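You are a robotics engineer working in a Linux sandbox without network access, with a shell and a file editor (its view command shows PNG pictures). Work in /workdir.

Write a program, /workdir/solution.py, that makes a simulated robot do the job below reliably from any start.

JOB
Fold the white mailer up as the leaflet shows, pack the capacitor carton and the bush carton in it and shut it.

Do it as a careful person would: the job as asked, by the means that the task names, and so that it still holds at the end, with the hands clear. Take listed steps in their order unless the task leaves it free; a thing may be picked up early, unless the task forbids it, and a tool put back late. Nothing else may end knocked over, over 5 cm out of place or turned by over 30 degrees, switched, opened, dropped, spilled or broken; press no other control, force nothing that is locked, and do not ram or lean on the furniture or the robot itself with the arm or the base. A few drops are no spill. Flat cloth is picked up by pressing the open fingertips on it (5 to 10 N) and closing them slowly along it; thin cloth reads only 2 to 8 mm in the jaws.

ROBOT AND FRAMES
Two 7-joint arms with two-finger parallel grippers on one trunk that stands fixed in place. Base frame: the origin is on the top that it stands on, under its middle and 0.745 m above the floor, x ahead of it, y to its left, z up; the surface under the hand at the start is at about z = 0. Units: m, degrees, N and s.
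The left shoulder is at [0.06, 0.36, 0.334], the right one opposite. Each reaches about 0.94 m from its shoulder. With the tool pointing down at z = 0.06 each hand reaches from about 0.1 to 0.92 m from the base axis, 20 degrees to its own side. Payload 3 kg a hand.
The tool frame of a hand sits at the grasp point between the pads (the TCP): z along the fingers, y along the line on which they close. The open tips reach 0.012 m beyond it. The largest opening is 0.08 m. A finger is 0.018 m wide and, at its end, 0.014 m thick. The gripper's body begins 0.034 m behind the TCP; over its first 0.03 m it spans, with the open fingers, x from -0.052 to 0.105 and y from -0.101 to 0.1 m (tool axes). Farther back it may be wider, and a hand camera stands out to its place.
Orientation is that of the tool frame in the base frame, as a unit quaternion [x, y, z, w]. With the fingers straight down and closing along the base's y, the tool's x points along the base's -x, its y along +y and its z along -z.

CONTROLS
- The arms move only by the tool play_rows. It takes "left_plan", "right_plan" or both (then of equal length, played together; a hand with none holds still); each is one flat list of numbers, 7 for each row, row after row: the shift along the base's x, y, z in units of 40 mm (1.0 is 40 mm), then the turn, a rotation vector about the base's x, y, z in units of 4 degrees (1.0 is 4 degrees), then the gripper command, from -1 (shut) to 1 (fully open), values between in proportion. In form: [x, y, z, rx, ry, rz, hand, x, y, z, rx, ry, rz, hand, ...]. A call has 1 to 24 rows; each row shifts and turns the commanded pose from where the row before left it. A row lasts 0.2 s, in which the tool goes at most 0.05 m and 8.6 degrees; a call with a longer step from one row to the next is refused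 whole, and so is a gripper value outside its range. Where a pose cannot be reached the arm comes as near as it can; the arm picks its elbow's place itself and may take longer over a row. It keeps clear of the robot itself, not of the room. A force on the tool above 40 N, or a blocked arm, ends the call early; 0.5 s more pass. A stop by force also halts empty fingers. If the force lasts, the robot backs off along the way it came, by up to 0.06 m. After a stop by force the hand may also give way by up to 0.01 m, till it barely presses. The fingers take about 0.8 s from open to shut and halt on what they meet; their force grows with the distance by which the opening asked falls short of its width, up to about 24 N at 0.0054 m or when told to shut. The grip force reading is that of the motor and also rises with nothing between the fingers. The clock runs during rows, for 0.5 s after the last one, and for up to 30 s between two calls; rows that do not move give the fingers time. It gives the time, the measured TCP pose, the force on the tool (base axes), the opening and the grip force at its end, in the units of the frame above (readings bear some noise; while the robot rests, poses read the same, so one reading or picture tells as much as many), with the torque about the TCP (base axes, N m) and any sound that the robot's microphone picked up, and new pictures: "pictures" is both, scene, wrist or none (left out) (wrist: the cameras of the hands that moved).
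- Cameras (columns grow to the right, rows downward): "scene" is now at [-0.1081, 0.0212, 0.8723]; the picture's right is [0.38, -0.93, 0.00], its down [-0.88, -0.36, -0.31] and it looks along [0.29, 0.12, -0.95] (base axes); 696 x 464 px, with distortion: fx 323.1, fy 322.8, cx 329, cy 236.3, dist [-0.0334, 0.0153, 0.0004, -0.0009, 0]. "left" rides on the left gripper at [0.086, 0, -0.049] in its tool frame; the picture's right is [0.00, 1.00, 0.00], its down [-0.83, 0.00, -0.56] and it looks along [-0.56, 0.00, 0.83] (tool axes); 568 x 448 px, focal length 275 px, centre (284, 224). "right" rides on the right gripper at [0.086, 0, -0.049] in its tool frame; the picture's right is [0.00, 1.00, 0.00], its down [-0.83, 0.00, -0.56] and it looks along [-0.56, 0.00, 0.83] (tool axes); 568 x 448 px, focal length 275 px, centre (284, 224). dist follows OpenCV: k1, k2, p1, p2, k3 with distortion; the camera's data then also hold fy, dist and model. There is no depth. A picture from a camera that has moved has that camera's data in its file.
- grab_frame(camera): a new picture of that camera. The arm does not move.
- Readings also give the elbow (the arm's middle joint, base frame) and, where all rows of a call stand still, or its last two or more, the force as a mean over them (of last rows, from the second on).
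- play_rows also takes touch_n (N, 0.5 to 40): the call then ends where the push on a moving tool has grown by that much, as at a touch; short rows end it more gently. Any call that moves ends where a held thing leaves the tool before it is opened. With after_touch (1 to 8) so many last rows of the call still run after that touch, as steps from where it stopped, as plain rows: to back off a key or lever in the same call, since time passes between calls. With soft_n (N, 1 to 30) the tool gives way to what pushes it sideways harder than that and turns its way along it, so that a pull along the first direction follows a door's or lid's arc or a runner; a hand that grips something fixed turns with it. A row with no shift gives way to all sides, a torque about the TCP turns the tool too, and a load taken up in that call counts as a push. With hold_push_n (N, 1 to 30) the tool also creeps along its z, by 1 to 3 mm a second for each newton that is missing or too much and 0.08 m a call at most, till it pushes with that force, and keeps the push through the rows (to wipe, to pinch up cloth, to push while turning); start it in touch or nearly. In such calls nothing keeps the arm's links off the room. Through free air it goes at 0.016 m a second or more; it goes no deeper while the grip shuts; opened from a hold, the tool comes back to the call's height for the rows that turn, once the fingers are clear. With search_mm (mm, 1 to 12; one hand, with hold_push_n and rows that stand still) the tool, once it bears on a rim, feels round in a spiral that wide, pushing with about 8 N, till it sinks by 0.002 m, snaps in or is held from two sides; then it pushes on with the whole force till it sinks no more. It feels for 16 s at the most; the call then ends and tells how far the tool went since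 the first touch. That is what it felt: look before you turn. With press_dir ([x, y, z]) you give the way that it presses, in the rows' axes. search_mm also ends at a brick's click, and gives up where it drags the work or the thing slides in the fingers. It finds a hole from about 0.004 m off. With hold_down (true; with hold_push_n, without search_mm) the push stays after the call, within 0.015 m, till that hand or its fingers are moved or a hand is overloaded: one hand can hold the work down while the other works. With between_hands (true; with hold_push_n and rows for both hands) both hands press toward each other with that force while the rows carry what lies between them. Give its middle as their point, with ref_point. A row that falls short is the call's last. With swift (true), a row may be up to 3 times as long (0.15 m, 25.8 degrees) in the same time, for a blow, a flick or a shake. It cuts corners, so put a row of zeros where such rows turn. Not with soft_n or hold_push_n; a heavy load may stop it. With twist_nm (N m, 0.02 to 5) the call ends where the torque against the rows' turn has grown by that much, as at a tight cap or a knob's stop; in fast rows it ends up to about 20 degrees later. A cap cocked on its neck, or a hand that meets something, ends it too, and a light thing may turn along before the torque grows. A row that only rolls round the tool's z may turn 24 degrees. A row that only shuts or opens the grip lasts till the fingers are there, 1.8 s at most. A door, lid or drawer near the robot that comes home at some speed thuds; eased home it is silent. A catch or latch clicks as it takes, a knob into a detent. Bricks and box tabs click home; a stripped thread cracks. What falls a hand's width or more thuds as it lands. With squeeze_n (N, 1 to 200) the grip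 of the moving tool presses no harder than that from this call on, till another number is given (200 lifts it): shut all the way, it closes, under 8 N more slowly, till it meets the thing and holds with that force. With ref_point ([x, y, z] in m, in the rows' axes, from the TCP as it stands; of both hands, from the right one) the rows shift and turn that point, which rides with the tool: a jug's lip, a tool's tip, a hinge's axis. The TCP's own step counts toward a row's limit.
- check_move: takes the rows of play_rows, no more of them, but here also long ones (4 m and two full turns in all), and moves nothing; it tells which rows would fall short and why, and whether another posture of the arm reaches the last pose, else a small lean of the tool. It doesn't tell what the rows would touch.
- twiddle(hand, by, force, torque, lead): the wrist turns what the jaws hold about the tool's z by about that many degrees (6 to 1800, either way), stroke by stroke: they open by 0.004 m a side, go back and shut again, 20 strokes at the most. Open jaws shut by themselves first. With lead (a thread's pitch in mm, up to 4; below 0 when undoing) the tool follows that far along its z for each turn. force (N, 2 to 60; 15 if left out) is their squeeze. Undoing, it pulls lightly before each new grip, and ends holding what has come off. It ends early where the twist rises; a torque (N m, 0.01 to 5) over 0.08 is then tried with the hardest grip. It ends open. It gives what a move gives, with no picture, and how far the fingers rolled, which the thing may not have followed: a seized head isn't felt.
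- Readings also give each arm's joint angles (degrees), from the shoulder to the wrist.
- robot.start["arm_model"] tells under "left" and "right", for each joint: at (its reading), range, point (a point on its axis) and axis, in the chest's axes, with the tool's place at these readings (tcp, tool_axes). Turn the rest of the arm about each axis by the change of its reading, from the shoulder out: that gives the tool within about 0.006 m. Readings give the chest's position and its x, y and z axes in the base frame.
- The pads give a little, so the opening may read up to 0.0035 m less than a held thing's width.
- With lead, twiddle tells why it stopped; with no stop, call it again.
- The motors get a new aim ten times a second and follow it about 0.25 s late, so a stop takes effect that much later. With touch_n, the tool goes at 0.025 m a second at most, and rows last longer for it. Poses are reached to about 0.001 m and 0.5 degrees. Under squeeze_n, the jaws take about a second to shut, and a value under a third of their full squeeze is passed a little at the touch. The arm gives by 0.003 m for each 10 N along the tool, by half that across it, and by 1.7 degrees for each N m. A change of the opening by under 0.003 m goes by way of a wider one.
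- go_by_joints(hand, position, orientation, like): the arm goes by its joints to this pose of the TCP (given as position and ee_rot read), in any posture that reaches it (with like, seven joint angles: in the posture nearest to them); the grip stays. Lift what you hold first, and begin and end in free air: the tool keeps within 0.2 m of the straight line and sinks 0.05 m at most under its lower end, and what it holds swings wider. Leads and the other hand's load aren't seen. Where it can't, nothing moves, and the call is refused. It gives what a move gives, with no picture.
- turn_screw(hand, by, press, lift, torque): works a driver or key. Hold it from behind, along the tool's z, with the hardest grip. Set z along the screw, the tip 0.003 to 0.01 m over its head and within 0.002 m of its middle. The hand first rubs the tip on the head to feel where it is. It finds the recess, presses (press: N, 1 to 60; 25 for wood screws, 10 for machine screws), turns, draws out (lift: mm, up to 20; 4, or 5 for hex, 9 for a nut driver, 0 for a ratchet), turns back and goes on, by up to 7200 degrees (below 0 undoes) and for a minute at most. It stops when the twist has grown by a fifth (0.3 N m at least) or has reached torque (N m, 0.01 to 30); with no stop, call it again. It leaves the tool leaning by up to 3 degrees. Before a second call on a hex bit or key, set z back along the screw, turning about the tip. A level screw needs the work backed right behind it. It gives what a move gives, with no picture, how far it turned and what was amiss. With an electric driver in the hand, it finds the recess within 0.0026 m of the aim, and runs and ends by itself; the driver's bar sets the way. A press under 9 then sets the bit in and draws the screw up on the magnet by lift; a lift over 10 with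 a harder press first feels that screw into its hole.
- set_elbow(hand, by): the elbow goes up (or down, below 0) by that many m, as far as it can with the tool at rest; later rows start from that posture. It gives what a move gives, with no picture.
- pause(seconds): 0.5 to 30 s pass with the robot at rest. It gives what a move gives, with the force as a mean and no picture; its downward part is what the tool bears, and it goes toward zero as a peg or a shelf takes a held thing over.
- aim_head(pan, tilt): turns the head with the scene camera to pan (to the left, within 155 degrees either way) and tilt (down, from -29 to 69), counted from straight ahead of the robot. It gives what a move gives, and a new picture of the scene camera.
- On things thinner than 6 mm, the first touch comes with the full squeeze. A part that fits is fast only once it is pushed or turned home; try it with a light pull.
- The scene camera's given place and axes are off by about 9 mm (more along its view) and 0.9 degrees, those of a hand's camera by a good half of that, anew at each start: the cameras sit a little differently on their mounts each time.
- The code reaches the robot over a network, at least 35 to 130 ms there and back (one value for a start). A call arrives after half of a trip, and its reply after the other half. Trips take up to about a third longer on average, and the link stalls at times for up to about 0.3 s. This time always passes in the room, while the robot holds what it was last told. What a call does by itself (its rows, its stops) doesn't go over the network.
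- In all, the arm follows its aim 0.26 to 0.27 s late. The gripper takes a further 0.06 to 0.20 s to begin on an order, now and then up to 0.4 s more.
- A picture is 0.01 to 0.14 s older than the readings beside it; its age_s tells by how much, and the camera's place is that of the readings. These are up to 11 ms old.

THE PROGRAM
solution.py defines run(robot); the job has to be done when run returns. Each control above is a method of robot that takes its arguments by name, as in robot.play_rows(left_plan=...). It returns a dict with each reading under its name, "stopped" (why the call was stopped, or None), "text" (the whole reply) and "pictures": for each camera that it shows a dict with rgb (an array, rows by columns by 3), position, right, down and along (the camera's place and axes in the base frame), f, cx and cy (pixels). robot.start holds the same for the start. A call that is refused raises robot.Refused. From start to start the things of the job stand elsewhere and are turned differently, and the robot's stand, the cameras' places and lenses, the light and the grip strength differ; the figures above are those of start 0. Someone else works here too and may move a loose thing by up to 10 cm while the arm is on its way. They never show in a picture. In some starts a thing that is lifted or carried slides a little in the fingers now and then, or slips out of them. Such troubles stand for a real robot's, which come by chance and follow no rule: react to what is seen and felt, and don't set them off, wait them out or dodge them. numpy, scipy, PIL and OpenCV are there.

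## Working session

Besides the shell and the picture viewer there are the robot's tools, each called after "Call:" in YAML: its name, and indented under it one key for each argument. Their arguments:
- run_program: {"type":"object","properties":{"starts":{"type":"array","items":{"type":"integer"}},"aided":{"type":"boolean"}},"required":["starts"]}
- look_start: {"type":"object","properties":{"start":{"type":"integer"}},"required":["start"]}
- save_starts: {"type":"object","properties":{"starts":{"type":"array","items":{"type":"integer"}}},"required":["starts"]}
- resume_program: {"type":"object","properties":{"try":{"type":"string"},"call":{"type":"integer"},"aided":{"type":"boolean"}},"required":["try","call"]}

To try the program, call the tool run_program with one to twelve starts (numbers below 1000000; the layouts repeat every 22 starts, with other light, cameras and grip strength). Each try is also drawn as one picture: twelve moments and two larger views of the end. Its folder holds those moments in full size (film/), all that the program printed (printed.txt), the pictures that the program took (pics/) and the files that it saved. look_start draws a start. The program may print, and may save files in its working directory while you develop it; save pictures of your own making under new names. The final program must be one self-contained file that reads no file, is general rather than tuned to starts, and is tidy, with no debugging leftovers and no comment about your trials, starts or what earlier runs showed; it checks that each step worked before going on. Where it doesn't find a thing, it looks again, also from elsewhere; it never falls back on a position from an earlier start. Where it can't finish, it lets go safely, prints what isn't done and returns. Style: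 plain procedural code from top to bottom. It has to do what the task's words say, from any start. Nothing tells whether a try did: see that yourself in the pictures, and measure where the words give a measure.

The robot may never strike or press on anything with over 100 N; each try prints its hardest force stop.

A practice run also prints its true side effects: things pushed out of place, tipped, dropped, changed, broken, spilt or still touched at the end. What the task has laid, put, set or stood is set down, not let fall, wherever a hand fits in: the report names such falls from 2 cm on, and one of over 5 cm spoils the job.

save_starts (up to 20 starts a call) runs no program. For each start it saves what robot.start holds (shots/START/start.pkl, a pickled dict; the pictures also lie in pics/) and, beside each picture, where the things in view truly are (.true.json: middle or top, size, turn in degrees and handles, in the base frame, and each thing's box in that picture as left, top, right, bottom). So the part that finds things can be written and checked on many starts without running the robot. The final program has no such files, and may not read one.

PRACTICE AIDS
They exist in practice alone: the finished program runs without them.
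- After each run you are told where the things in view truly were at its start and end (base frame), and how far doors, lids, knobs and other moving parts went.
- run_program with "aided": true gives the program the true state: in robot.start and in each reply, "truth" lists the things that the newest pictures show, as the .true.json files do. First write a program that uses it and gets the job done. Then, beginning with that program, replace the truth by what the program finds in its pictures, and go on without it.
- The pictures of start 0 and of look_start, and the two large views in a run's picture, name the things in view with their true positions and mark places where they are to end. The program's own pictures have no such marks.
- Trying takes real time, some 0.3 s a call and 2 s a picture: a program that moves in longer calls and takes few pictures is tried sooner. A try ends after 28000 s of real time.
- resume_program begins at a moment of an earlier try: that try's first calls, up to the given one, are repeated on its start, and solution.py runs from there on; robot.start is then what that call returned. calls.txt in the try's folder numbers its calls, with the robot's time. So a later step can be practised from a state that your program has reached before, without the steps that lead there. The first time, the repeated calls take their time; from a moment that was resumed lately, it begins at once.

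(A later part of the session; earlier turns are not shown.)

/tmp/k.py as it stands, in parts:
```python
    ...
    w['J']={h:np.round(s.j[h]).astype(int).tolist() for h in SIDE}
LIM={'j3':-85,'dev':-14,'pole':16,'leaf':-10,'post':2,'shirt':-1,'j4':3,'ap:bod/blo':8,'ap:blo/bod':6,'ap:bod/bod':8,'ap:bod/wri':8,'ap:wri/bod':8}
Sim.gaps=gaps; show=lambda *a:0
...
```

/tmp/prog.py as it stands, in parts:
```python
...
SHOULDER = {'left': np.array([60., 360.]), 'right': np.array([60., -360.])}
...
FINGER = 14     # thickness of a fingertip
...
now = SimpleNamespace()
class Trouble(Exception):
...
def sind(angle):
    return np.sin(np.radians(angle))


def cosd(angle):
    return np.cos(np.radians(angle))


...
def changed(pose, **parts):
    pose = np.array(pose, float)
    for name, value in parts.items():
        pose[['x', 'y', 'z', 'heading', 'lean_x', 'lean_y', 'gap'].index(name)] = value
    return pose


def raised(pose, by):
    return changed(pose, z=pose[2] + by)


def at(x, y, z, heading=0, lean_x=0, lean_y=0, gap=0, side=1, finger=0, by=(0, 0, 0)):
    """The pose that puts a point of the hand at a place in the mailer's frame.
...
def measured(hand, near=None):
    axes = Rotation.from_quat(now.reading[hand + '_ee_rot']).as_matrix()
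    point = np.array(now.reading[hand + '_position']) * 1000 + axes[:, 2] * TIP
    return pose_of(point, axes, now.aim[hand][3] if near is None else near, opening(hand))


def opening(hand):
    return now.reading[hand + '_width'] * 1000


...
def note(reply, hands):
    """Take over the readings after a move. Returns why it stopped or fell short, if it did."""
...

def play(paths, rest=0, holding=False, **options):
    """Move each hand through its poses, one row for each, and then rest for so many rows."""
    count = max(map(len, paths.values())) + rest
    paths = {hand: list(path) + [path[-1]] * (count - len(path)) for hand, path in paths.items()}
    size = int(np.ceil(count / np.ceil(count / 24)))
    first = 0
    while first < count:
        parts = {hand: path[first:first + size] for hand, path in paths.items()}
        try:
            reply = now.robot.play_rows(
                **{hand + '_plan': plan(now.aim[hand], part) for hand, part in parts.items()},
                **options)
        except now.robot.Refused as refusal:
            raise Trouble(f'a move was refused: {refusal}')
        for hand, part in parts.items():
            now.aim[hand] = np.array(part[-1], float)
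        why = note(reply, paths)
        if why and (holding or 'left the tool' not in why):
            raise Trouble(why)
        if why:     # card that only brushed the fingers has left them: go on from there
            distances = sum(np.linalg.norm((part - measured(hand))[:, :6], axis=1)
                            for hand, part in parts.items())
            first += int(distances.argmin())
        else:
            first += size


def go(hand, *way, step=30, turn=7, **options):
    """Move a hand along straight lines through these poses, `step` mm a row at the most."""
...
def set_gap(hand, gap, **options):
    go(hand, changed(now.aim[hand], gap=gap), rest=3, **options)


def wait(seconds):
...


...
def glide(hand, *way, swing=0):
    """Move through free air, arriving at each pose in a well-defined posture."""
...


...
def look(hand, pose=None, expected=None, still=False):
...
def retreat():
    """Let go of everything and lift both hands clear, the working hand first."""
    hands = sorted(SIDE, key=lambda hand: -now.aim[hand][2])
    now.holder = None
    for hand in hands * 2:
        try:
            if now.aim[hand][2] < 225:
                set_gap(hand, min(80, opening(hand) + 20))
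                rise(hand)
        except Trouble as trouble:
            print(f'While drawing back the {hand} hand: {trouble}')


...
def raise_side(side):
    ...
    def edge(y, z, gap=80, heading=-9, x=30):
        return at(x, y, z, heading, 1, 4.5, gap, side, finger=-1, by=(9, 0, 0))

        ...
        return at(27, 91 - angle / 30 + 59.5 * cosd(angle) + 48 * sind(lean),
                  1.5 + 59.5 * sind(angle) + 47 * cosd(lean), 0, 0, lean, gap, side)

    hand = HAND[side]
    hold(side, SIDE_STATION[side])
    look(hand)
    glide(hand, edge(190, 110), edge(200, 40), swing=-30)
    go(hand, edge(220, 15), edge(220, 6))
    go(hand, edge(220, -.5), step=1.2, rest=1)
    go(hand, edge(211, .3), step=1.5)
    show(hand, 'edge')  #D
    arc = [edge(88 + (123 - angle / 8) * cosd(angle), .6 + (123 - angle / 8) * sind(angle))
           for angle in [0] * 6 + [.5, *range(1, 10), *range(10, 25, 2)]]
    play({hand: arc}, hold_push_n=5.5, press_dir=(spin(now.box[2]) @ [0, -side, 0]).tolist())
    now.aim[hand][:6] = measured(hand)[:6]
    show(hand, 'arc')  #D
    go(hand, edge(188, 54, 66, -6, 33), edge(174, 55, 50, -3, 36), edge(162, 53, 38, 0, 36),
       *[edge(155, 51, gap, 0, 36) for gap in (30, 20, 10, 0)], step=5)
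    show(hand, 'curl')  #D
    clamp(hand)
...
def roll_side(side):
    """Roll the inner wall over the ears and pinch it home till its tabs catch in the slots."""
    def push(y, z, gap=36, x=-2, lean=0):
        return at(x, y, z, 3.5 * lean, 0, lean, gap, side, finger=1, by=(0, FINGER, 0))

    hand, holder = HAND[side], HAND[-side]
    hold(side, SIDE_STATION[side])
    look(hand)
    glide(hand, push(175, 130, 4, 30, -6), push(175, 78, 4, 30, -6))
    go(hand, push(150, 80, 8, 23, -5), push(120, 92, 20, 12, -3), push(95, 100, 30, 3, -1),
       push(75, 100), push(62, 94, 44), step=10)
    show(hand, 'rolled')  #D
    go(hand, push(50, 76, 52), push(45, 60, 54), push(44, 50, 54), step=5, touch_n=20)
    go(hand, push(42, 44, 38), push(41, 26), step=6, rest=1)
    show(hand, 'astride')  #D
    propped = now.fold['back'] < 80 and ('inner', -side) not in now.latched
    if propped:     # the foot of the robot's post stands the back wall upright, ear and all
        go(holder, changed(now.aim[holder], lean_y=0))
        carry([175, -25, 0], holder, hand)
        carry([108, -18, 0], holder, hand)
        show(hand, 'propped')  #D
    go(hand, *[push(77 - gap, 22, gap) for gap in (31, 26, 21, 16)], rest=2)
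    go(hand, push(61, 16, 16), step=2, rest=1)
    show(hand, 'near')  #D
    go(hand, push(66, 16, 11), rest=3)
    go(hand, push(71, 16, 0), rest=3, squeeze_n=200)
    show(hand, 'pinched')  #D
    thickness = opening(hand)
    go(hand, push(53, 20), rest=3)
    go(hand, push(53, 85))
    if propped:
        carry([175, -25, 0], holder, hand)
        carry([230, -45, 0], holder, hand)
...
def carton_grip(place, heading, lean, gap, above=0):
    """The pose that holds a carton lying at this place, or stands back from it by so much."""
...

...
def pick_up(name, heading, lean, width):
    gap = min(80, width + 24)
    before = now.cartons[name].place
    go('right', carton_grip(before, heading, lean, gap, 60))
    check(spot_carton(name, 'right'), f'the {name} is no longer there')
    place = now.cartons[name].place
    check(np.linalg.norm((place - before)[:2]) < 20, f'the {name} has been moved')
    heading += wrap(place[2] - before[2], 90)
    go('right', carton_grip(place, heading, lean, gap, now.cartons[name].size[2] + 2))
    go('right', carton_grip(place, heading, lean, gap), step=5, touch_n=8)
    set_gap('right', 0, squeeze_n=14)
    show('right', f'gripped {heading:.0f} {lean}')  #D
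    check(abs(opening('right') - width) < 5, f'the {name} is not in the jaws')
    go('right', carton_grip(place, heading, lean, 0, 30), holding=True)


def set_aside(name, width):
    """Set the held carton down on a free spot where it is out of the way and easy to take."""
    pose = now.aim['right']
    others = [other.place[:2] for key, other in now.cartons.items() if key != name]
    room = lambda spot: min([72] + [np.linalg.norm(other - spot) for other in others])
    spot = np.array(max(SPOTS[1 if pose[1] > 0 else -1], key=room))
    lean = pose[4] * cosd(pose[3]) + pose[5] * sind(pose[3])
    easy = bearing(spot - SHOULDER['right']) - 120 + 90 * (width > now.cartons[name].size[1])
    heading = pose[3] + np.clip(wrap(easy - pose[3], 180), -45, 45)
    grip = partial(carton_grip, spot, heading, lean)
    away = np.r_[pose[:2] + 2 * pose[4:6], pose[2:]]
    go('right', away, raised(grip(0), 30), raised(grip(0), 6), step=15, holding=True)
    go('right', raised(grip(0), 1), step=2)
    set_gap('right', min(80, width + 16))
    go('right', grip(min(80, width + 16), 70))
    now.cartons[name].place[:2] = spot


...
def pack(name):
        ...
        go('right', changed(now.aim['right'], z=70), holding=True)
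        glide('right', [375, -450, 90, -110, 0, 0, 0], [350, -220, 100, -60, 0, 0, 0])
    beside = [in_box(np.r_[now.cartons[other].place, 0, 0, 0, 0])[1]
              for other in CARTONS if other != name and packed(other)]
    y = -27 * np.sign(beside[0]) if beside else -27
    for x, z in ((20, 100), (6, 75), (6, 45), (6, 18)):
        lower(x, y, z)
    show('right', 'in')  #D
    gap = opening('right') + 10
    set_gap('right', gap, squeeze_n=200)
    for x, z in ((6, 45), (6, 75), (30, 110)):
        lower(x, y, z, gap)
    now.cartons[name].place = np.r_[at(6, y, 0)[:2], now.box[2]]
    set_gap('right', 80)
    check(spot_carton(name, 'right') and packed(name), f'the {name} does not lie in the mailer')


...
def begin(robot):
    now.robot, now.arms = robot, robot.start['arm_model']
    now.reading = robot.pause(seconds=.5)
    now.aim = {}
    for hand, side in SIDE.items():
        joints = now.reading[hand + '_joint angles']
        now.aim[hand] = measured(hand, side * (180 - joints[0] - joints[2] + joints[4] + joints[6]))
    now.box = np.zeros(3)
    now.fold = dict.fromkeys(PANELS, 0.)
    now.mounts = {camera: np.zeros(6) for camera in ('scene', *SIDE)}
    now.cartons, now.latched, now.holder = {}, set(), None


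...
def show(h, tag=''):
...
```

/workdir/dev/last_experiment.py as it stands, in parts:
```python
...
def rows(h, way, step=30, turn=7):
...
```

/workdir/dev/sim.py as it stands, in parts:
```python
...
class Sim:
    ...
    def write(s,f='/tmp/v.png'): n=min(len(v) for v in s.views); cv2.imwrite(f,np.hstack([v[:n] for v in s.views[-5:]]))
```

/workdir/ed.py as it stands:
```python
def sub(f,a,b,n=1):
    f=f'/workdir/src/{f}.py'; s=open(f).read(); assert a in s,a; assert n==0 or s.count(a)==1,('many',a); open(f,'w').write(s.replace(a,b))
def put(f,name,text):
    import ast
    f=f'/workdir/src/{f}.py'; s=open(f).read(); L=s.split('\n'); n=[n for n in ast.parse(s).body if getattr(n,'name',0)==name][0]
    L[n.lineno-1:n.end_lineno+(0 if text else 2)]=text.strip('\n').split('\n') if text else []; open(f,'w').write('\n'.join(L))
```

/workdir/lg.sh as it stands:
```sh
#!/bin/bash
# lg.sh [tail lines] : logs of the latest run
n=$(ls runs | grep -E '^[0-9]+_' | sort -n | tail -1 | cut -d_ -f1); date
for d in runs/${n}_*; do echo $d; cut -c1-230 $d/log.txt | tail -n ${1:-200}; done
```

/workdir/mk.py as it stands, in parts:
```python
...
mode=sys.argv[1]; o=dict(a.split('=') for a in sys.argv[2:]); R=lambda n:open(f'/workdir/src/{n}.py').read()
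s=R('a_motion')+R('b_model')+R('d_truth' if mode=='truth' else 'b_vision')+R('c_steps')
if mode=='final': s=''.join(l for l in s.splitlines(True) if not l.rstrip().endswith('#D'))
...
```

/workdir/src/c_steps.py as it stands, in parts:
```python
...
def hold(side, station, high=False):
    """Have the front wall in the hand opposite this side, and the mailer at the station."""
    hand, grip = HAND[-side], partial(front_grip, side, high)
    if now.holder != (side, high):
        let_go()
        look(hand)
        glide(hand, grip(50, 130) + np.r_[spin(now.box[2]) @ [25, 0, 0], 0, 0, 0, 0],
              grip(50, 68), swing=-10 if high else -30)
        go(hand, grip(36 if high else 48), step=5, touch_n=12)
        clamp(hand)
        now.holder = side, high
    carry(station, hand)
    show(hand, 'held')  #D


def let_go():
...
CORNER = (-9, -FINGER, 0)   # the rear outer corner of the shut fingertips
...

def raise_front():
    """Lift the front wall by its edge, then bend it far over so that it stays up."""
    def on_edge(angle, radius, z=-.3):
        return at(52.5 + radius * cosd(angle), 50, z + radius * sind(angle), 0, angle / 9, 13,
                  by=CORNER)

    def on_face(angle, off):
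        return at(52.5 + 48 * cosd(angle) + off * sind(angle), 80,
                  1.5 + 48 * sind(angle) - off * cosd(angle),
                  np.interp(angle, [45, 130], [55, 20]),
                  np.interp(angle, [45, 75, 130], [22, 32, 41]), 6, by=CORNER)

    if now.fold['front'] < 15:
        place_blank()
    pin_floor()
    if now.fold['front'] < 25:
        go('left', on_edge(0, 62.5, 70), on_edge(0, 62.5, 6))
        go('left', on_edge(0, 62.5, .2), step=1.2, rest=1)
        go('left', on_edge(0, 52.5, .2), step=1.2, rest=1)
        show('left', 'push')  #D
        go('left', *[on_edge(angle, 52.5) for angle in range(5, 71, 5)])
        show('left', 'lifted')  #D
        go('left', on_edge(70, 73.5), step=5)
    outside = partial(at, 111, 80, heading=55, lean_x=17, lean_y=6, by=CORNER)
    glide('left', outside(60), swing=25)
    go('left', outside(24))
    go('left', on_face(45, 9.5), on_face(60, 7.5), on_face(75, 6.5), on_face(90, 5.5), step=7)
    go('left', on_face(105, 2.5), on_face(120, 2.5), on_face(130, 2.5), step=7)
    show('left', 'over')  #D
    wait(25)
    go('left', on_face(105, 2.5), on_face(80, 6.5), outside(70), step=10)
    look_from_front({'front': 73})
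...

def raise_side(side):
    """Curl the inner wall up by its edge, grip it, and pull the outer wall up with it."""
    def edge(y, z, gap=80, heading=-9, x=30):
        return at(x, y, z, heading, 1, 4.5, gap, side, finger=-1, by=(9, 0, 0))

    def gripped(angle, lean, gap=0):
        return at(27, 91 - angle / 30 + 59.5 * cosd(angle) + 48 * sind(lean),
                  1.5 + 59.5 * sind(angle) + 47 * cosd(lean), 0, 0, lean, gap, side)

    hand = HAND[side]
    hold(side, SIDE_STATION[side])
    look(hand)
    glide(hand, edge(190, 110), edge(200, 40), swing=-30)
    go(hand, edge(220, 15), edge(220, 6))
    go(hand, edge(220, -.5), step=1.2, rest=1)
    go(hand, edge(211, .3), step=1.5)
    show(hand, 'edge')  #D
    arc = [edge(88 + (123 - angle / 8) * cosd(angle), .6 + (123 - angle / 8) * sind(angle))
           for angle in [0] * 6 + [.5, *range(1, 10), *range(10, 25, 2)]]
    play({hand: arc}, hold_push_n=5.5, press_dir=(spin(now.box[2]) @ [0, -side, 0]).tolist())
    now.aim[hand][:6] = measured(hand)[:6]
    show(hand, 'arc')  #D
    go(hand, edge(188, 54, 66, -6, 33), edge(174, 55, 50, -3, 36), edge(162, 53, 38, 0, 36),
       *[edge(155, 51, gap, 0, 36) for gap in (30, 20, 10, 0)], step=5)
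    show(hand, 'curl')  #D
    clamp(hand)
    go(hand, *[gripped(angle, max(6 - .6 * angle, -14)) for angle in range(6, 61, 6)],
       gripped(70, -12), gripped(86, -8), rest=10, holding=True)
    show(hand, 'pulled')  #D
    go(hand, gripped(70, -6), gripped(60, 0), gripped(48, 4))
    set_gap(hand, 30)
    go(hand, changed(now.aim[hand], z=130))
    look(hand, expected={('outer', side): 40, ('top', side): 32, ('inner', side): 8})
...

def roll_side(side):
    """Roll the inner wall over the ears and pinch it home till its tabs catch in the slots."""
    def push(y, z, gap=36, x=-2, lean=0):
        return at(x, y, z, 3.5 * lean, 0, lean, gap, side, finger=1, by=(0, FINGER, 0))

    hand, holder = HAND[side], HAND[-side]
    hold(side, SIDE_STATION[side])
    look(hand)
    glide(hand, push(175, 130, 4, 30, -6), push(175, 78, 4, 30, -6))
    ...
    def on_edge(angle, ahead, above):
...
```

```bash
cd /workdir && python3 - <<'E'
from ed import *
sub('c_steps',"heading, 1, 4.5, gap, side, finger=-1","heading, 1, 2.7, gap, side, finger=-1")
sub('c_steps',"""    go(hand, edge(220, -.5), step=1.2, rest=1)
    go(hand, edge(211, .3), step=1.5)
""","""    go(hand, edge(220, .8), step=1.2, rest=1)
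    go(hand, edge(216, .8), step=1.5, rest=3)  #D
    show(hand, f'by {measured(hand) - now.aim[hand]}')  #D
    go(hand, edge(210, .8), step=1.5)
""")
sub('c_steps',"cosd(angle), .6 + (123","cosd(angle), .8 + (123")
sub('c_steps',"""    go(hand, push(50, 76, 52), push(45, 60, 54), push(44, 50, 54), step=5, touch_n=20)
    go(hand, push(42, 44, 38), push(41, 26), step=6, rest=1)
    show(hand, 'astride')  #D
""","")
sub('c_steps',"""        show(hand, 'propped')  #D
""","""        show(hand, 'propped')  #D
    go(hand, push(50, 76, 52), push(45, 60, 54), push(44, 50, 54), step=5, touch_n=20)
    go(hand, push(42, 44, 38), push(41, 26), step=6, rest=1)
    show(hand, 'astride')  #D
""")
sub('c_steps',"""push(95, 100, 30, 3, -1),
       push(75, 100), push(62, 94, 44), step=10)""","""push(95, 100, 30, 3, -2),
       push(75, 100, lean=-2), push(62, 94, 44, lean=-2), step=10)""")
sub('c_steps',"go(hand, push(50, 76, 52), push(45, 60, 54)","go(hand, push(50, 76, 52, lean=-1), push(45, 60, 54)")
sub('a_motion','''def play(paths, rest=0, holding=False, **options):
    """Move each hand through its poses, one row for each, and then rest for so many rows."""''','''def play(paths, rest=0, holding=False, roughly=False, **options):
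    """Move each hand through its poses, one row for each, and then rest for so many rows."""''')
sub('a_motion',"""        why = note(reply, paths)
        if why and (holding""","""        why = note(reply, paths)
        if roughly and why == 'out of reach':
            why = ''
        if why and (holding""")
sub('c_steps',"""    go('right', carton_grip(place, heading, lean, 0, 30), holding=True)
""","""    now.carrying = True
    go('right', carton_grip(place, heading, lean, 0, 24), holding=True, roughly=True)
""")
sub('c_steps',"""    go('right', away, raised(grip(0), 30), raised(grip(0), 6), step=15, holding=True)
    go('right', raised(grip(0), 1), step=2)
    set_gap('right', min(80, width + 16))
    go('right', grip(min(80, width + 16), 70))""","""    go('right', away, raised(grip(0), 24), step=15, holding=True, roughly=True)
    go('right', raised(grip(0), 24), raised(grip(0), 6), step=15, holding=True)
    go('right', raised(grip(0), 1), step=2)
    now.carrying = False
    set_gap('right', min(80, width + 16))
    go('right', grip(min(80, width + 16), 70), roughly=True)""")
sub('c_steps',"""    gap = opening('right') + 10
""","""    gap, now.carrying = opening('right') + 10, False
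""")
sub('c_steps',"now.cartons, now.latched, now.holder = {}, set(), None","now.cartons, now.latched, now.holder, now.carrying = {}, set(), None, False")
sub('c_steps',"""        try:
            if now.aim[hand][2] < 225:""","""        try:
            if hand == 'right' and now.carrying:
                now.carrying = False
                wait(1)
                if opening(hand) > 10:
                    go(hand, changed(now.aim[hand], z=9), step=5, touch_n=4)
            if now.aim[hand][2] < 215:""")
E
./mk.py truth out=/tmp/prog.py; python3 /tmp/k.py 9 11 2>&1 | cut -c1-170; echo "now.carrying=False" > /tmp/x.py; ./mk.py truth limit=3 from=116_start14:9 extra=/tmp/x.py
```

```text
9 raising the left wall
10 rolling the left wall in
   roll_side 420 carry([108, -18, 0], holder, hand) | Lj4=0 [70, -13, 12, 174, 7, 19]
/workdir/runs/116_start14 ['249 417.1 s go_by_joints', '250 417.2 s grab_frame']
```

Call:
resume_program:
  try: "116_start14"
  call: 250
  aided: true

```text
start 14: the program ran to its end; ended at 464 s after 35 calls; force stops 0; side effects: none; picture: runs/117_start14/film.png
truly, at the start (base frame, m): white mailer middle [0.283, -0.33, 0.002], turned 83.0 degrees; capacitor carton middle [0.321, -0.609, 0.009], turned -71.0 degrees; white mailer inside top [0.279, -0.329, 0.003], turned 83.0 degrees; bush carton middle [0.257, -0.694, 0.009], turned -164.0 degrees; yellow t-shirt middle [0.039, -0.758, 0.032], its own corners (two of the hem, then the upper outer ends) [[0.06, -0.815, 0.001], [0.013, -0.765, 0.001], [0.049, -0.652, 0.004], [0.075, -0.73, 0.001]], the middle of its top edge [0.072, -0.743, 0.059], 18% lying open; white mailer right front ear middle [0.376, -0.233, 0.002], turned to -0.0 degrees (shut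 90.0, open 0.0); green shorts middle [-0.251, -0.714, 0.031], its own corners (two of the hem, then the upper outer ends) [[-0.288, -0.683, 0.001], [-0.325, -0.78, 0.002], [-0.134, -0.78, 0.002], [-0.209, -0.661, 0.002]], the middle of its top edge [-0.15, -0.628, 0.001], 22% lying open; white mailer right inner wall middle [0.306, -0.148, 0.002], turned to 0.0 degrees (shut 90.0, open 0.0); white mailer right wall top middle [0.302, -0.18, 0.002], turned to 0.0 degrees (shut 90.0, open 0.0); white mailer left inner wall middle [0.259, -0.511, 0.002], turned to 0.0 degrees (shut 90.0, open 0.0); white mailer right outer wall middle [0.298, -0.213, 0.002], turned to -0.0 degrees (shut 90.0, open 0.0); white mailer left wall top middle [0.263, -0.479, 0.002], turned to 0.0 degrees (shut 90.0, open 0.0); white mailer left back ear middle [0.189, -0.427, 0.002], turned to 0.0 degrees (shut 90.0, open 0.0); white mailer front wall middle [0.364, -0.34, 0.002], turned to 0.0 degrees (shut 90.0, open 0.0)
truly, at the end (base frame, m): white mailer middle [0.188, -0.17, 0.002], turned 131.0 degrees; capacitor carton middle [0.321, -0.609, 0.009], turned -71.0 degrees; white mailer inside top [0.185, -0.172, 0.003], turned 131.0 degrees; white mailer left front ear middle [0.307, -0.21, 0.027], turned to -1.2 degrees (shut 90.0, open 0.0); white mailer front wall middle [0.237, -0.128, 0.028], turned to 67.2 degrees (shut 90.0, open 0.0); white mailer left outer wall middle [0.265, -0.26, 0.002], turned to 0.1 degrees (shut 90.0, open 0.0); white mailer left wall top middle [0.286, -0.285, 0.002], turned to -0.5 degrees (shut 90.0, open 0.0); white mailer left back ear middle [0.211, -0.292, 0.028], turned to -0.0 degrees (shut 90.0, open 0.0); white mailer left inner wall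 middle [0.307, -0.309, 0.002], turned to 0.4 degrees (shut 90.0, open 0.0); white mailer back wall middle [0.141, -0.21, 0.03], turned to 71.7 degrees (shut 90.0, open 0.0); white mailer left lid wing middle [0.186, -0.301, 0.106], turned to 0.0 degrees (shut 90.0, open 0.0); white mailer lid middle [0.122, -0.226, 0.106], turned to 0.7 degrees (shut 90.0, open 0.0); white mailer right front ear middle [0.166, -0.047, 0.028], turned to 1.4 degrees (shut 90.0, open 0.0); white mailer right outer wall middle [0.111, -0.08, 0.002], turned to 0.2 degrees (shut 90.0, open 0.0); white mailer right back ear middle [0.071, -0.128, 0.028], turned to 0.0 degrees (shut 90.0, open 0.0); white mailer tuck flap middle [0.105, -0.241, 0.179], turned to -0.0 degrees (shut 90.0, open 0.0)
truly, parts that move: white mailer right front ear turns from 90 (shut) to 0 (open) degrees: -0 at the start, -3.3 to 1.4 on the way, 1.4 at the end; white mailer right inner wall turns from 90 (shut) to 0 (open) degrees: 0 at the start, 0 to 0 on the way, -0 at the end; white mailer right wall top turns from 90 (shut) to 0 (open) degrees: 0 at the start, 0 to 0 on the way, -0 at the end; white mailer left inner wall turns from 90 (shut) to 0 (open) degrees: 0 at the start, 0 to 0.7 on the way, 0.4 at the end; white mailer right outer wall turns from 90 (shut) to 0 (open) degrees: -0 at the start, -0.1 to 3.1 on the way, 0.2 at the end; white mailer left wall top turns from 90 (shut) to 0 (open) degrees: 0 at the start, -0.7 to 0 on the way, -0.5 at the end; white mailer left back ear turns from 90 (shut) to 0 (open) degrees: 0 at the start, 0 to 0.1 on the way, -0 at the end; white mailer front wall turns from 90 (shut) to 0 (open) degrees: 0 at the start, 0 to 128.8 on the way, 67.2 at the end
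While raising the left wall: out of reach
While raising the left wall: out of reach
While raising the left wall: out of reach
```

```bash
cd /workdir && ./lg.sh 90 | cut -c1-200
```

```text
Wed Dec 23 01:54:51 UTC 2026
runs/117_start14
9 raising the left wall t 418.1 box [236. -97.  12.]
   !! ["right hand out of reach, approached as far as the arm can: row 9 (row 9: the arm would meet the robot's body; short by 0.005 m and 0.0 degrees)"]
While raising the left wall: out of reach
  TROUBLE l 192,119,230 F 0,-0,0 w80 F=67 B=72 w+=3 @188,-170,41 t0 J 57,-24,1,158,1,46,-47 
  TROUBLE r 55,-65,32 F 1,-1,1 w48  @188,-170,41 t0 J 164,-10,-138,172,-28,6,-76 
9 raising the left wall t 436.9 box [ 188. -170.   41.]
   !! ["right hand out of reach, approached as far as the arm can: row 9 (row 9: the arm would meet the robot's body; short by 0.004 m and 0.0 degrees)"]
While raising the left wall: out of reach
  TROUBLE l 192,119,230 F 1,-1,0 w80  @188,-170,41 t0 J 57,-24,1,158,1,46,-47 
  TROUBLE r 56,-65,31 F 0,-1,0 w48  @188,-170,41 t0 J 164,-11,-138,171,-30,6,-75 
9 raising the left wall t 456.1 box [ 188. -170.   41.]
   !! ["right hand out of reach, approached as far as the arm can: row 9 (row 9: the arm would meet the robot's body; short by 0.004 m and 0.0 degrees)"]
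While raising the left wall: out of reach
  TROUBLE l 192,119,230 F 1,-0,-0 w80  @188,-170,41 t0 J 57,-24,1,158,1,46,-47 
  TROUBLE r 55,-66,31 F -0,-0,-0 w48  @188,-170,41 t0 J 164,-11,-138,172,-29,7,-76 
```

```bash
cd /workdir && python3 - <<'E'
from ed import *
sub('c_steps',"""        let_go()
        look(hand)
        glide(hand, grip(50, 130)""","""        let_go()
        look(hand)
        if np.linalg.norm(grip()[:2] - SHOULDER[hand]) < 310:
            hold(-side, [232, -40, 0], high=True)   # too near this arm: the other one fetches it
            let_go()
            look(hand)
        glide(hand, grip(50, 130)""")
E
echo "now.carrying=False; D.first=8" > /tmp/x.py; ./mk.py truth limit=3 from=116_start14:9 extra=/tmp/x.py
```

```text
/workdir/runs/116_start14 ['249 417.1 s go_by_joints', '250 417.2 s grab_frame']
```

Call:
resume_program:
  try: "116_start14"
  call: 250
  aided: true

```text
start 14: the program ran to its end; ended at 657 s after 154 calls; force stops 0; side effects: spares mailer front is still touched; picture: runs/118_start14/film.png
truly, at the start (base frame, m): white mailer middle [0.283, -0.33, 0.002], turned 83.0 degrees; capacitor carton middle [0.321, -0.609, 0.009], turned -71.0 degrees; white mailer inside top [0.279, -0.329, 0.003], turned 83.0 degrees; bush carton middle [0.257, -0.694, 0.009], turned -164.0 degrees; yellow t-shirt middle [0.039, -0.758, 0.032], its own corners (two of the hem, then the upper outer ends) [[0.06, -0.815, 0.001], [0.013, -0.765, 0.001], [0.049, -0.652, 0.004], [0.075, -0.73, 0.001]], the middle of its top edge [0.072, -0.743, 0.059], 18% lying open; white mailer right front ear middle [0.376, -0.233, 0.002], turned to -0.0 degrees (shut 90.0, open 0.0); green shorts middle [-0.251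, -0.714, 0.031], its own corners (two of the hem, then the upper outer ends) [[-0.288, -0.683, 0.001], [-0.325, -0.78, 0.002], [-0.134, -0.78, 0.002], [-0.209, -0.661, 0.002]], the middle of its top edge [-0.15, -0.628, 0.001], 22% lying open; white mailer right inner wall middle [0.306, -0.148, 0.002], turned to 0.0 degrees (shut 90.0, open 0.0); white mailer right wall top middle [0.302, -0.18, 0.002], turned to 0.0 degrees (shut 90.0, open 0.0); white mailer left inner wall middle [0.259, -0.511, 0.002], turned to 0.0 degrees (shut 90.0, open 0.0); white mailer right outer wall middle [0.298, -0.213, 0.002], turned to -0.0 degrees (shut 90.0, open 0.0); white mailer left wall top middle [0.263, -0.479, 0.002], turned to 0.0 degrees (shut 90.0, open 0.0); white mailer left back ear middle [0.189, -0.427, 0.002], turned to 0.0 degrees (shut 90.0, open 0.0); white mailer front wall middle [0.364, -0.34, 0.002], turned to 0.0 degrees (shut 90.0, open 0.0)
truly, at the end (base frame, m): white mailer middle [0.236, -0.097, 0.002], turned 102.0 degrees; white mailer inside top [0.232, -0.098, 0.003], turned 102.0 degrees; bush carton middle [0.257, -0.694, 0.009], turned -164.0 degrees; white mailer left front ear middle [0.312, -0.191, 0.029], turned to -1.1 degrees (shut 90.0, open 0.0); white mailer right wall top middle [0.204, 0.051, 0.002], turned to -0.0 degrees (shut 90.0, open 0.0); white mailer front wall middle [0.289, -0.085, 0.031], turned to 85.7 degrees (shut 90.0, open 0.0); white mailer right inner wall middle [0.197, 0.082, 0.002], turned to 0.1 degrees (shut 90.0, open 0.0); white mailer right front ear middle [0.248, -0.003, 0.031], turned to 80.5 degrees (shut 90.0, open 0.0); white mailer right outer wall middle [0.211, 0.018, 0.002], turned to 0.0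 degrees (shut 90.0, open 0.0); white mailer left outer wall middle [0.26, -0.212, 0.002], turned to 0.1 degrees (shut 90.0, open 0.0); white mailer right back ear middle [0.176, -0.017, 0.036], turned to 74.6 degrees (shut 90.0, open 0.0); white mailer left wall top middle [0.267, -0.244, 0.002], turned to -0.4 degrees (shut 90.0, open 0.0); white mailer left back ear middle [0.197, -0.216, 0.028], turned to -0.0 degrees (shut 90.0, open 0.0); white mailer left inner wall middle [0.274, -0.276, 0.002], turned to 0.4 degrees (shut 90.0, open 0.0); white mailer right lid wing middle [0.126, -0.02, 0.105], turned to 3.3 degrees (shut 90.0, open 0.0); white mailer back wall middle [0.174, -0.11, 0.029], turned to 69.0 degrees (shut 90.0, open 0.0)
truly, parts that move: white mailer right front ear turns from 90 (shut) to 0 (open) degrees: -0 at the start, -0 to 157.9 on the way, 80.5 at the end; white mailer right inner wall turns from 90 (shut) to 0 (open) degrees: 0 at the start, -0.2 to 0.1 on the way, 0.1 at the end; white mailer right wall top turns from 90 (shut) to 0 (open) degrees: 0 at the start, -0.2 to 0 on the way, -0 at the end; white mailer left inner wall turns from 90 (shut) to 0 (open) degrees: 0 at the start, 0 to 0.4 on the way, 0.4 at the end; white mailer right outer wall turns from 90 (shut) to 0 (open) degrees: -0 at the start, -0 to 0.8 on the way, 0 at the end; white mailer left wall top turns from 90 (shut) to 0 (open) degrees: 0 at the start, -0.5 to 0 on the way, -0.4 at the end; white mailer left back ear turns from 90 (shut) to 0 (open) degrees: 0 at the start, 0 to 0 on the way, -0 at the end; white mailer front wall turns from 90 (shut) to 0 (open) degrees: 0 at the start, 0 to 85.8 on the way, 85.7 at the end
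While raising the left wall: the left hand did not get hold of the card
While raising the left wall: the left hand did not get hold of the card
While raising the left wall: the left hand did not get hold of the card
```

```bash
cd /workdir && ./lg.sh 90 | cut -c1-200
```

```text
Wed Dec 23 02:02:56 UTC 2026
runs/118_start14
8 folding the left ears t 418.1 box [236. -97.  12.]
   hop refused left [229. -79. 131. 131.   5.   4.  50.] [ 30.   7.  37. 145.   3.  28.  15.] it found no way there; nothing moved
  held l 56,42,48 F 0,-0,2 w2 F=83 B=70 w+=3 @229,-38,0 t0 J 28,17,26,149,-7,20,-31 
  held r 54,-66,26 F 0,-0,-0 w2 F=85 @236,-97,12 t1 J -10,17,36,164,-37,6,-40 
  front ear l 33,110,28 F 0,0,1 w80 fe+=158 @237,-97,12 t0 J 65,16,-2,156,5,8,-110 
  back ear 1 l -20,71,30 F -0,1,1 w36 B=83 fe+=81 be+=87 @236,-97,12 t0 J 18,27,35,153,-40,-1,-74 
  back ear 2 l -39,103,31 F 0,0,1 w80 B=61 be+=146 @236,-97,13 t0 J 19,22,44,154,20,17,-118 
9 raising the left wall t 501.0 box [236. -97.  12.]
  held r 55,-65,25 F 0,0,0 w2 be+=75 @237,-96,12 t0 J -9,17,34,164,-38,6,-40 
  by [-0.4  0.6  1.7  0.2 -0.  -0.2 -0.1] l 15,179,5 F 0,0,-0 w80  @237,-96,12 t0 J 57,19,-7,165,-41,-7,-86 
  edge l 14,174,3 F 1,4,0 w80  @237,-98,12 t0 J 56,19,-6,164,-41,-6,-86 
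  arc l 14,156,53 F 1,1,0 w80  @237,-96,12 t0 J 22,8,32,166,-24,5,-99 
  curl l 26,156,52 F 0,-0,-1 w0 B=63 @237,-96,12 t0 J 22,8,31,166,-23,6,-93 
While raising the left wall: the left hand did not get hold of the card
  TROUBLE l 26,156,51 F -0,-0,0 w0  @237,-96,12 t0 J 22,8,31,166,-23,6,-93 
  TROUBLE r 54,-65,25 F 0,-0,0 w2  @237,-96,12 t0 J -9,17,34,164,-38,6,-39 
9 raising the left wall t 549.4 box [237. -96.  12.]
  held r 54,-67,25 F -2,-1,3 w2 B=66 @236,-96,12 t0 J -7,16,34,165,-31,6,-44 
  by [ 0.5  0.7  0.2  0.1 -0.   0.   0. ] l 15,179,3 F 0,-0,-0 w80  @237,-95,12 t0 J 58,19,-9,164,-44,-7,-83 
  edge l 14,174,2 F -0,8,3 w80  @237,-97,12 t0 J 56,19,-7,164,-44,-6,-83 
  arc l 14,161,51 F -1,0,0 w80  @236,-96,12 t0 J 22,8,32,167,-26,5,-98 
  curl l 26,156,52 F 0,-0,0 w0 B=68 @236,-96,12 t0 J 21,8,32,166,-23,6,-93 
While raising the left wall: the left hand did not get hold of the card
  TROUBLE l 26,156,52 F -0,0,-0 w0  @236,-96,12 t0 J 21,8,32,166,-23,6,-93 
  TROUBLE r 55,-66,26 F -0,-0,0 w2  @236,-96,12 t0 J -6,16,34,165,-32,5,-44 
9 raising the left wall t 615.2 box [236. -96.  12.]
  held r 54,-67,26 F -0,-0,4 w2  @236,-97,12 t0 J -7,16,34,165,-32,5,-44 
  by [-0.9 -0.3  0.7  0.2 -0.1 -0.2 -0.2] l 14,178,4 F 0,-0,-0 w80  @236,-97,12 t0 J 58,19,-8,164,-43,-7,-84 
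  edge l 14,175,3 F 1,5,0 w80  @236,-98,12 t0 J 57,19,-7,164,-43,-6,-84 
  arc l 15,155,52 F 1,1,1 w80  @236,-97,12 t0 J 22,8,32,166,-26,5,-98 
  curl l 25,155,52 F -1,-1,0 w0  @236,-97,12 t0 J 23,9,30,165,-24,6,-92 
While raising the left wall: the left hand did not get hold of the card
  TROUBLE l 25,155,51 F -0,0,-0 w0  @236,-97,12 t0 J 23,9,30,165,-24,6,-92 
  TROUBLE r 54,-66,26 F 0,0,2 w2  @236,-97,12 t0 J -7,16,34,165,-32,5,-44 
```

```bash
cd /workdir && python3 - <<'E'
from ed import *
s=open('src/c_steps.py').read()
a=s.index("        go('left', on_edge(0, 62.5, 70)"); b=s.index("    outside = partial(at, 111")
s=s[:a]+"        lift_by_edge('left', on_edge)\n"+s[b:]
s=s.replace('''    def on_edge(angle, radius, z=-.3):
        return at(52.5 + radius * cosd(angle), 50, z + radius * sind(angle), 0, angle / 9, 13,
                  by=CORNER)
''','''    def on_edge(angle, off):
        radius = 58.5 + off
        return at(52.5 + radius * cosd(angle), 50, radius * sind(angle), 0, angle / 9, 13, by=CORNER)
''').replace('''def raise_front():''','''def lift_by_edge(hand, on_edge):
    """Press a fingertip against the cut edge of a flat panel and swing it up by friction."""
    go(hand, raised(on_edge(0, 4), 70), raised(on_edge(0, 4), 6))
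    go(hand, raised(on_edge(0, 4), .2), step=1.2, rest=1)
    go(hand, raised(on_edge(0, -6), .2), step=1.2, rest=1)
    show(hand, 'push')  #D
    go(hand, *[raised(on_edge(angle, -6), -.3) for angle in range(5, 71, 5)])
    show(hand, 'lifted')  #D
    go(hand, on_edge(70, 15), step=5)


def raise_front():''')
a=s.index("    glide(hand, edge(190, 110)"); b=s.index("    show(hand, 'curl')")
s=s[:a]+"""    if now.fold['top', side] + now.fold['inner', side] < 22:
        glide(hand, on_edge(70, 60), raised(on_edge(0, 4), 70), swing=-30)
        lift_by_edge(hand, on_edge)
    glide(hand, edge(205, 85), edge(219, 55), swing=-30)
    go(hand, edge(219, 16), step=10)
    go(hand, edge(204, 20), edge(188, 30, 66), edge(172, 42, 50), edge(161, 50, 38),
       *[edge(155, 51, gap) for gap in (30, 20, 10, 0)], step=6)
"""+s[b:]
s=s.replace('''    def edge(y, z, gap=80, heading=-9, x=30):
        return at(x, y, z, heading, 1, 2.7, gap, side, finger=-1, by=(9, 0, 0))
''','''    def on_edge(angle, off):
        radius = 65.5 + off
        return at(31, 147.5 + radius * cosd(angle), radius * sind(angle), 90, 11, angle / 12,
                  side=side, by=(-9, FINGER, 0))

    def edge(y, z, gap=80):
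        return at(27, y, z, 0, 1, 2, gap, side, finger=-1)
''')
import re
a=s.index("def raise_side"); b=s.index("def roll_side"); s=s[:a]+re.sub(r'\bedge\(','behind(',s[a:b])+s[b:]
open('src/c_steps.py','w').write(s)
E
./mk.py truth out=/tmp/prog.py; sed -i "s/LIM={'j3':-85,'dev':-14,'pole':16,'leaf':-10,/LIM={'j3':-91,'dev':-14,'pole':16,'leaf':0,/" /tmp/k.py; python3 /tmp/k.py 9 13 2>&1 | cut -c1-170
```

```text
9 raising the left wall
   raise_side 393 glide(hand, on_edge(70, 60), raised(on | Lj4=-10 [116, -16, -76, 174, -24, 18]
   lift_by_edge 206 go(hand, raised(on_edge(0, 4), 70), ra | Lj4=-3 Lj3=-136 [164, -28, -136, 164, -71, 13]
   lift_by_edge 207 go(hand, raised(on_edge(0, 4), .2), st | Lj3=-137 [164, -30, -137, 163, -76, 14]
   lift_by_edge 208 go(hand, raised(on_edge(0, -6), .2), s | Lj3=-136 [164, -31, -135, 162, -75, 15]
   lift_by_edge 210 go(hand, *[raised(on_edge(angle, -6),  | Lj3=-134 [147, -27, -112, 165, -58, 15]
   lift_by_edge 212 go(hand, on_edge(70, 15), step=5) | Lj3=-110 [133, -28, -99, 168, -55, 19]
   raise_side 395 glide(hand, behind(205, 85), behind(21 | Lj3=-99 [1, 6, 49, 169, -26, 6]
10 rolling the left wall in
   roll_side 427 carry([108, -18, 0], holder, hand) | Lj4=0 [70, -13, 12, 174, 7, 19]
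11 folding the right ears
   hold 43 glide(hand, grip(50, 130) + np.r_[spin | Ldev=-18 [4, 14, 46, 155, -14, 14]
   hold 48 carry(station, hand) | Lpole=14 [28, 13, 16, 171, -23, -6]
12 raising the right wall
```

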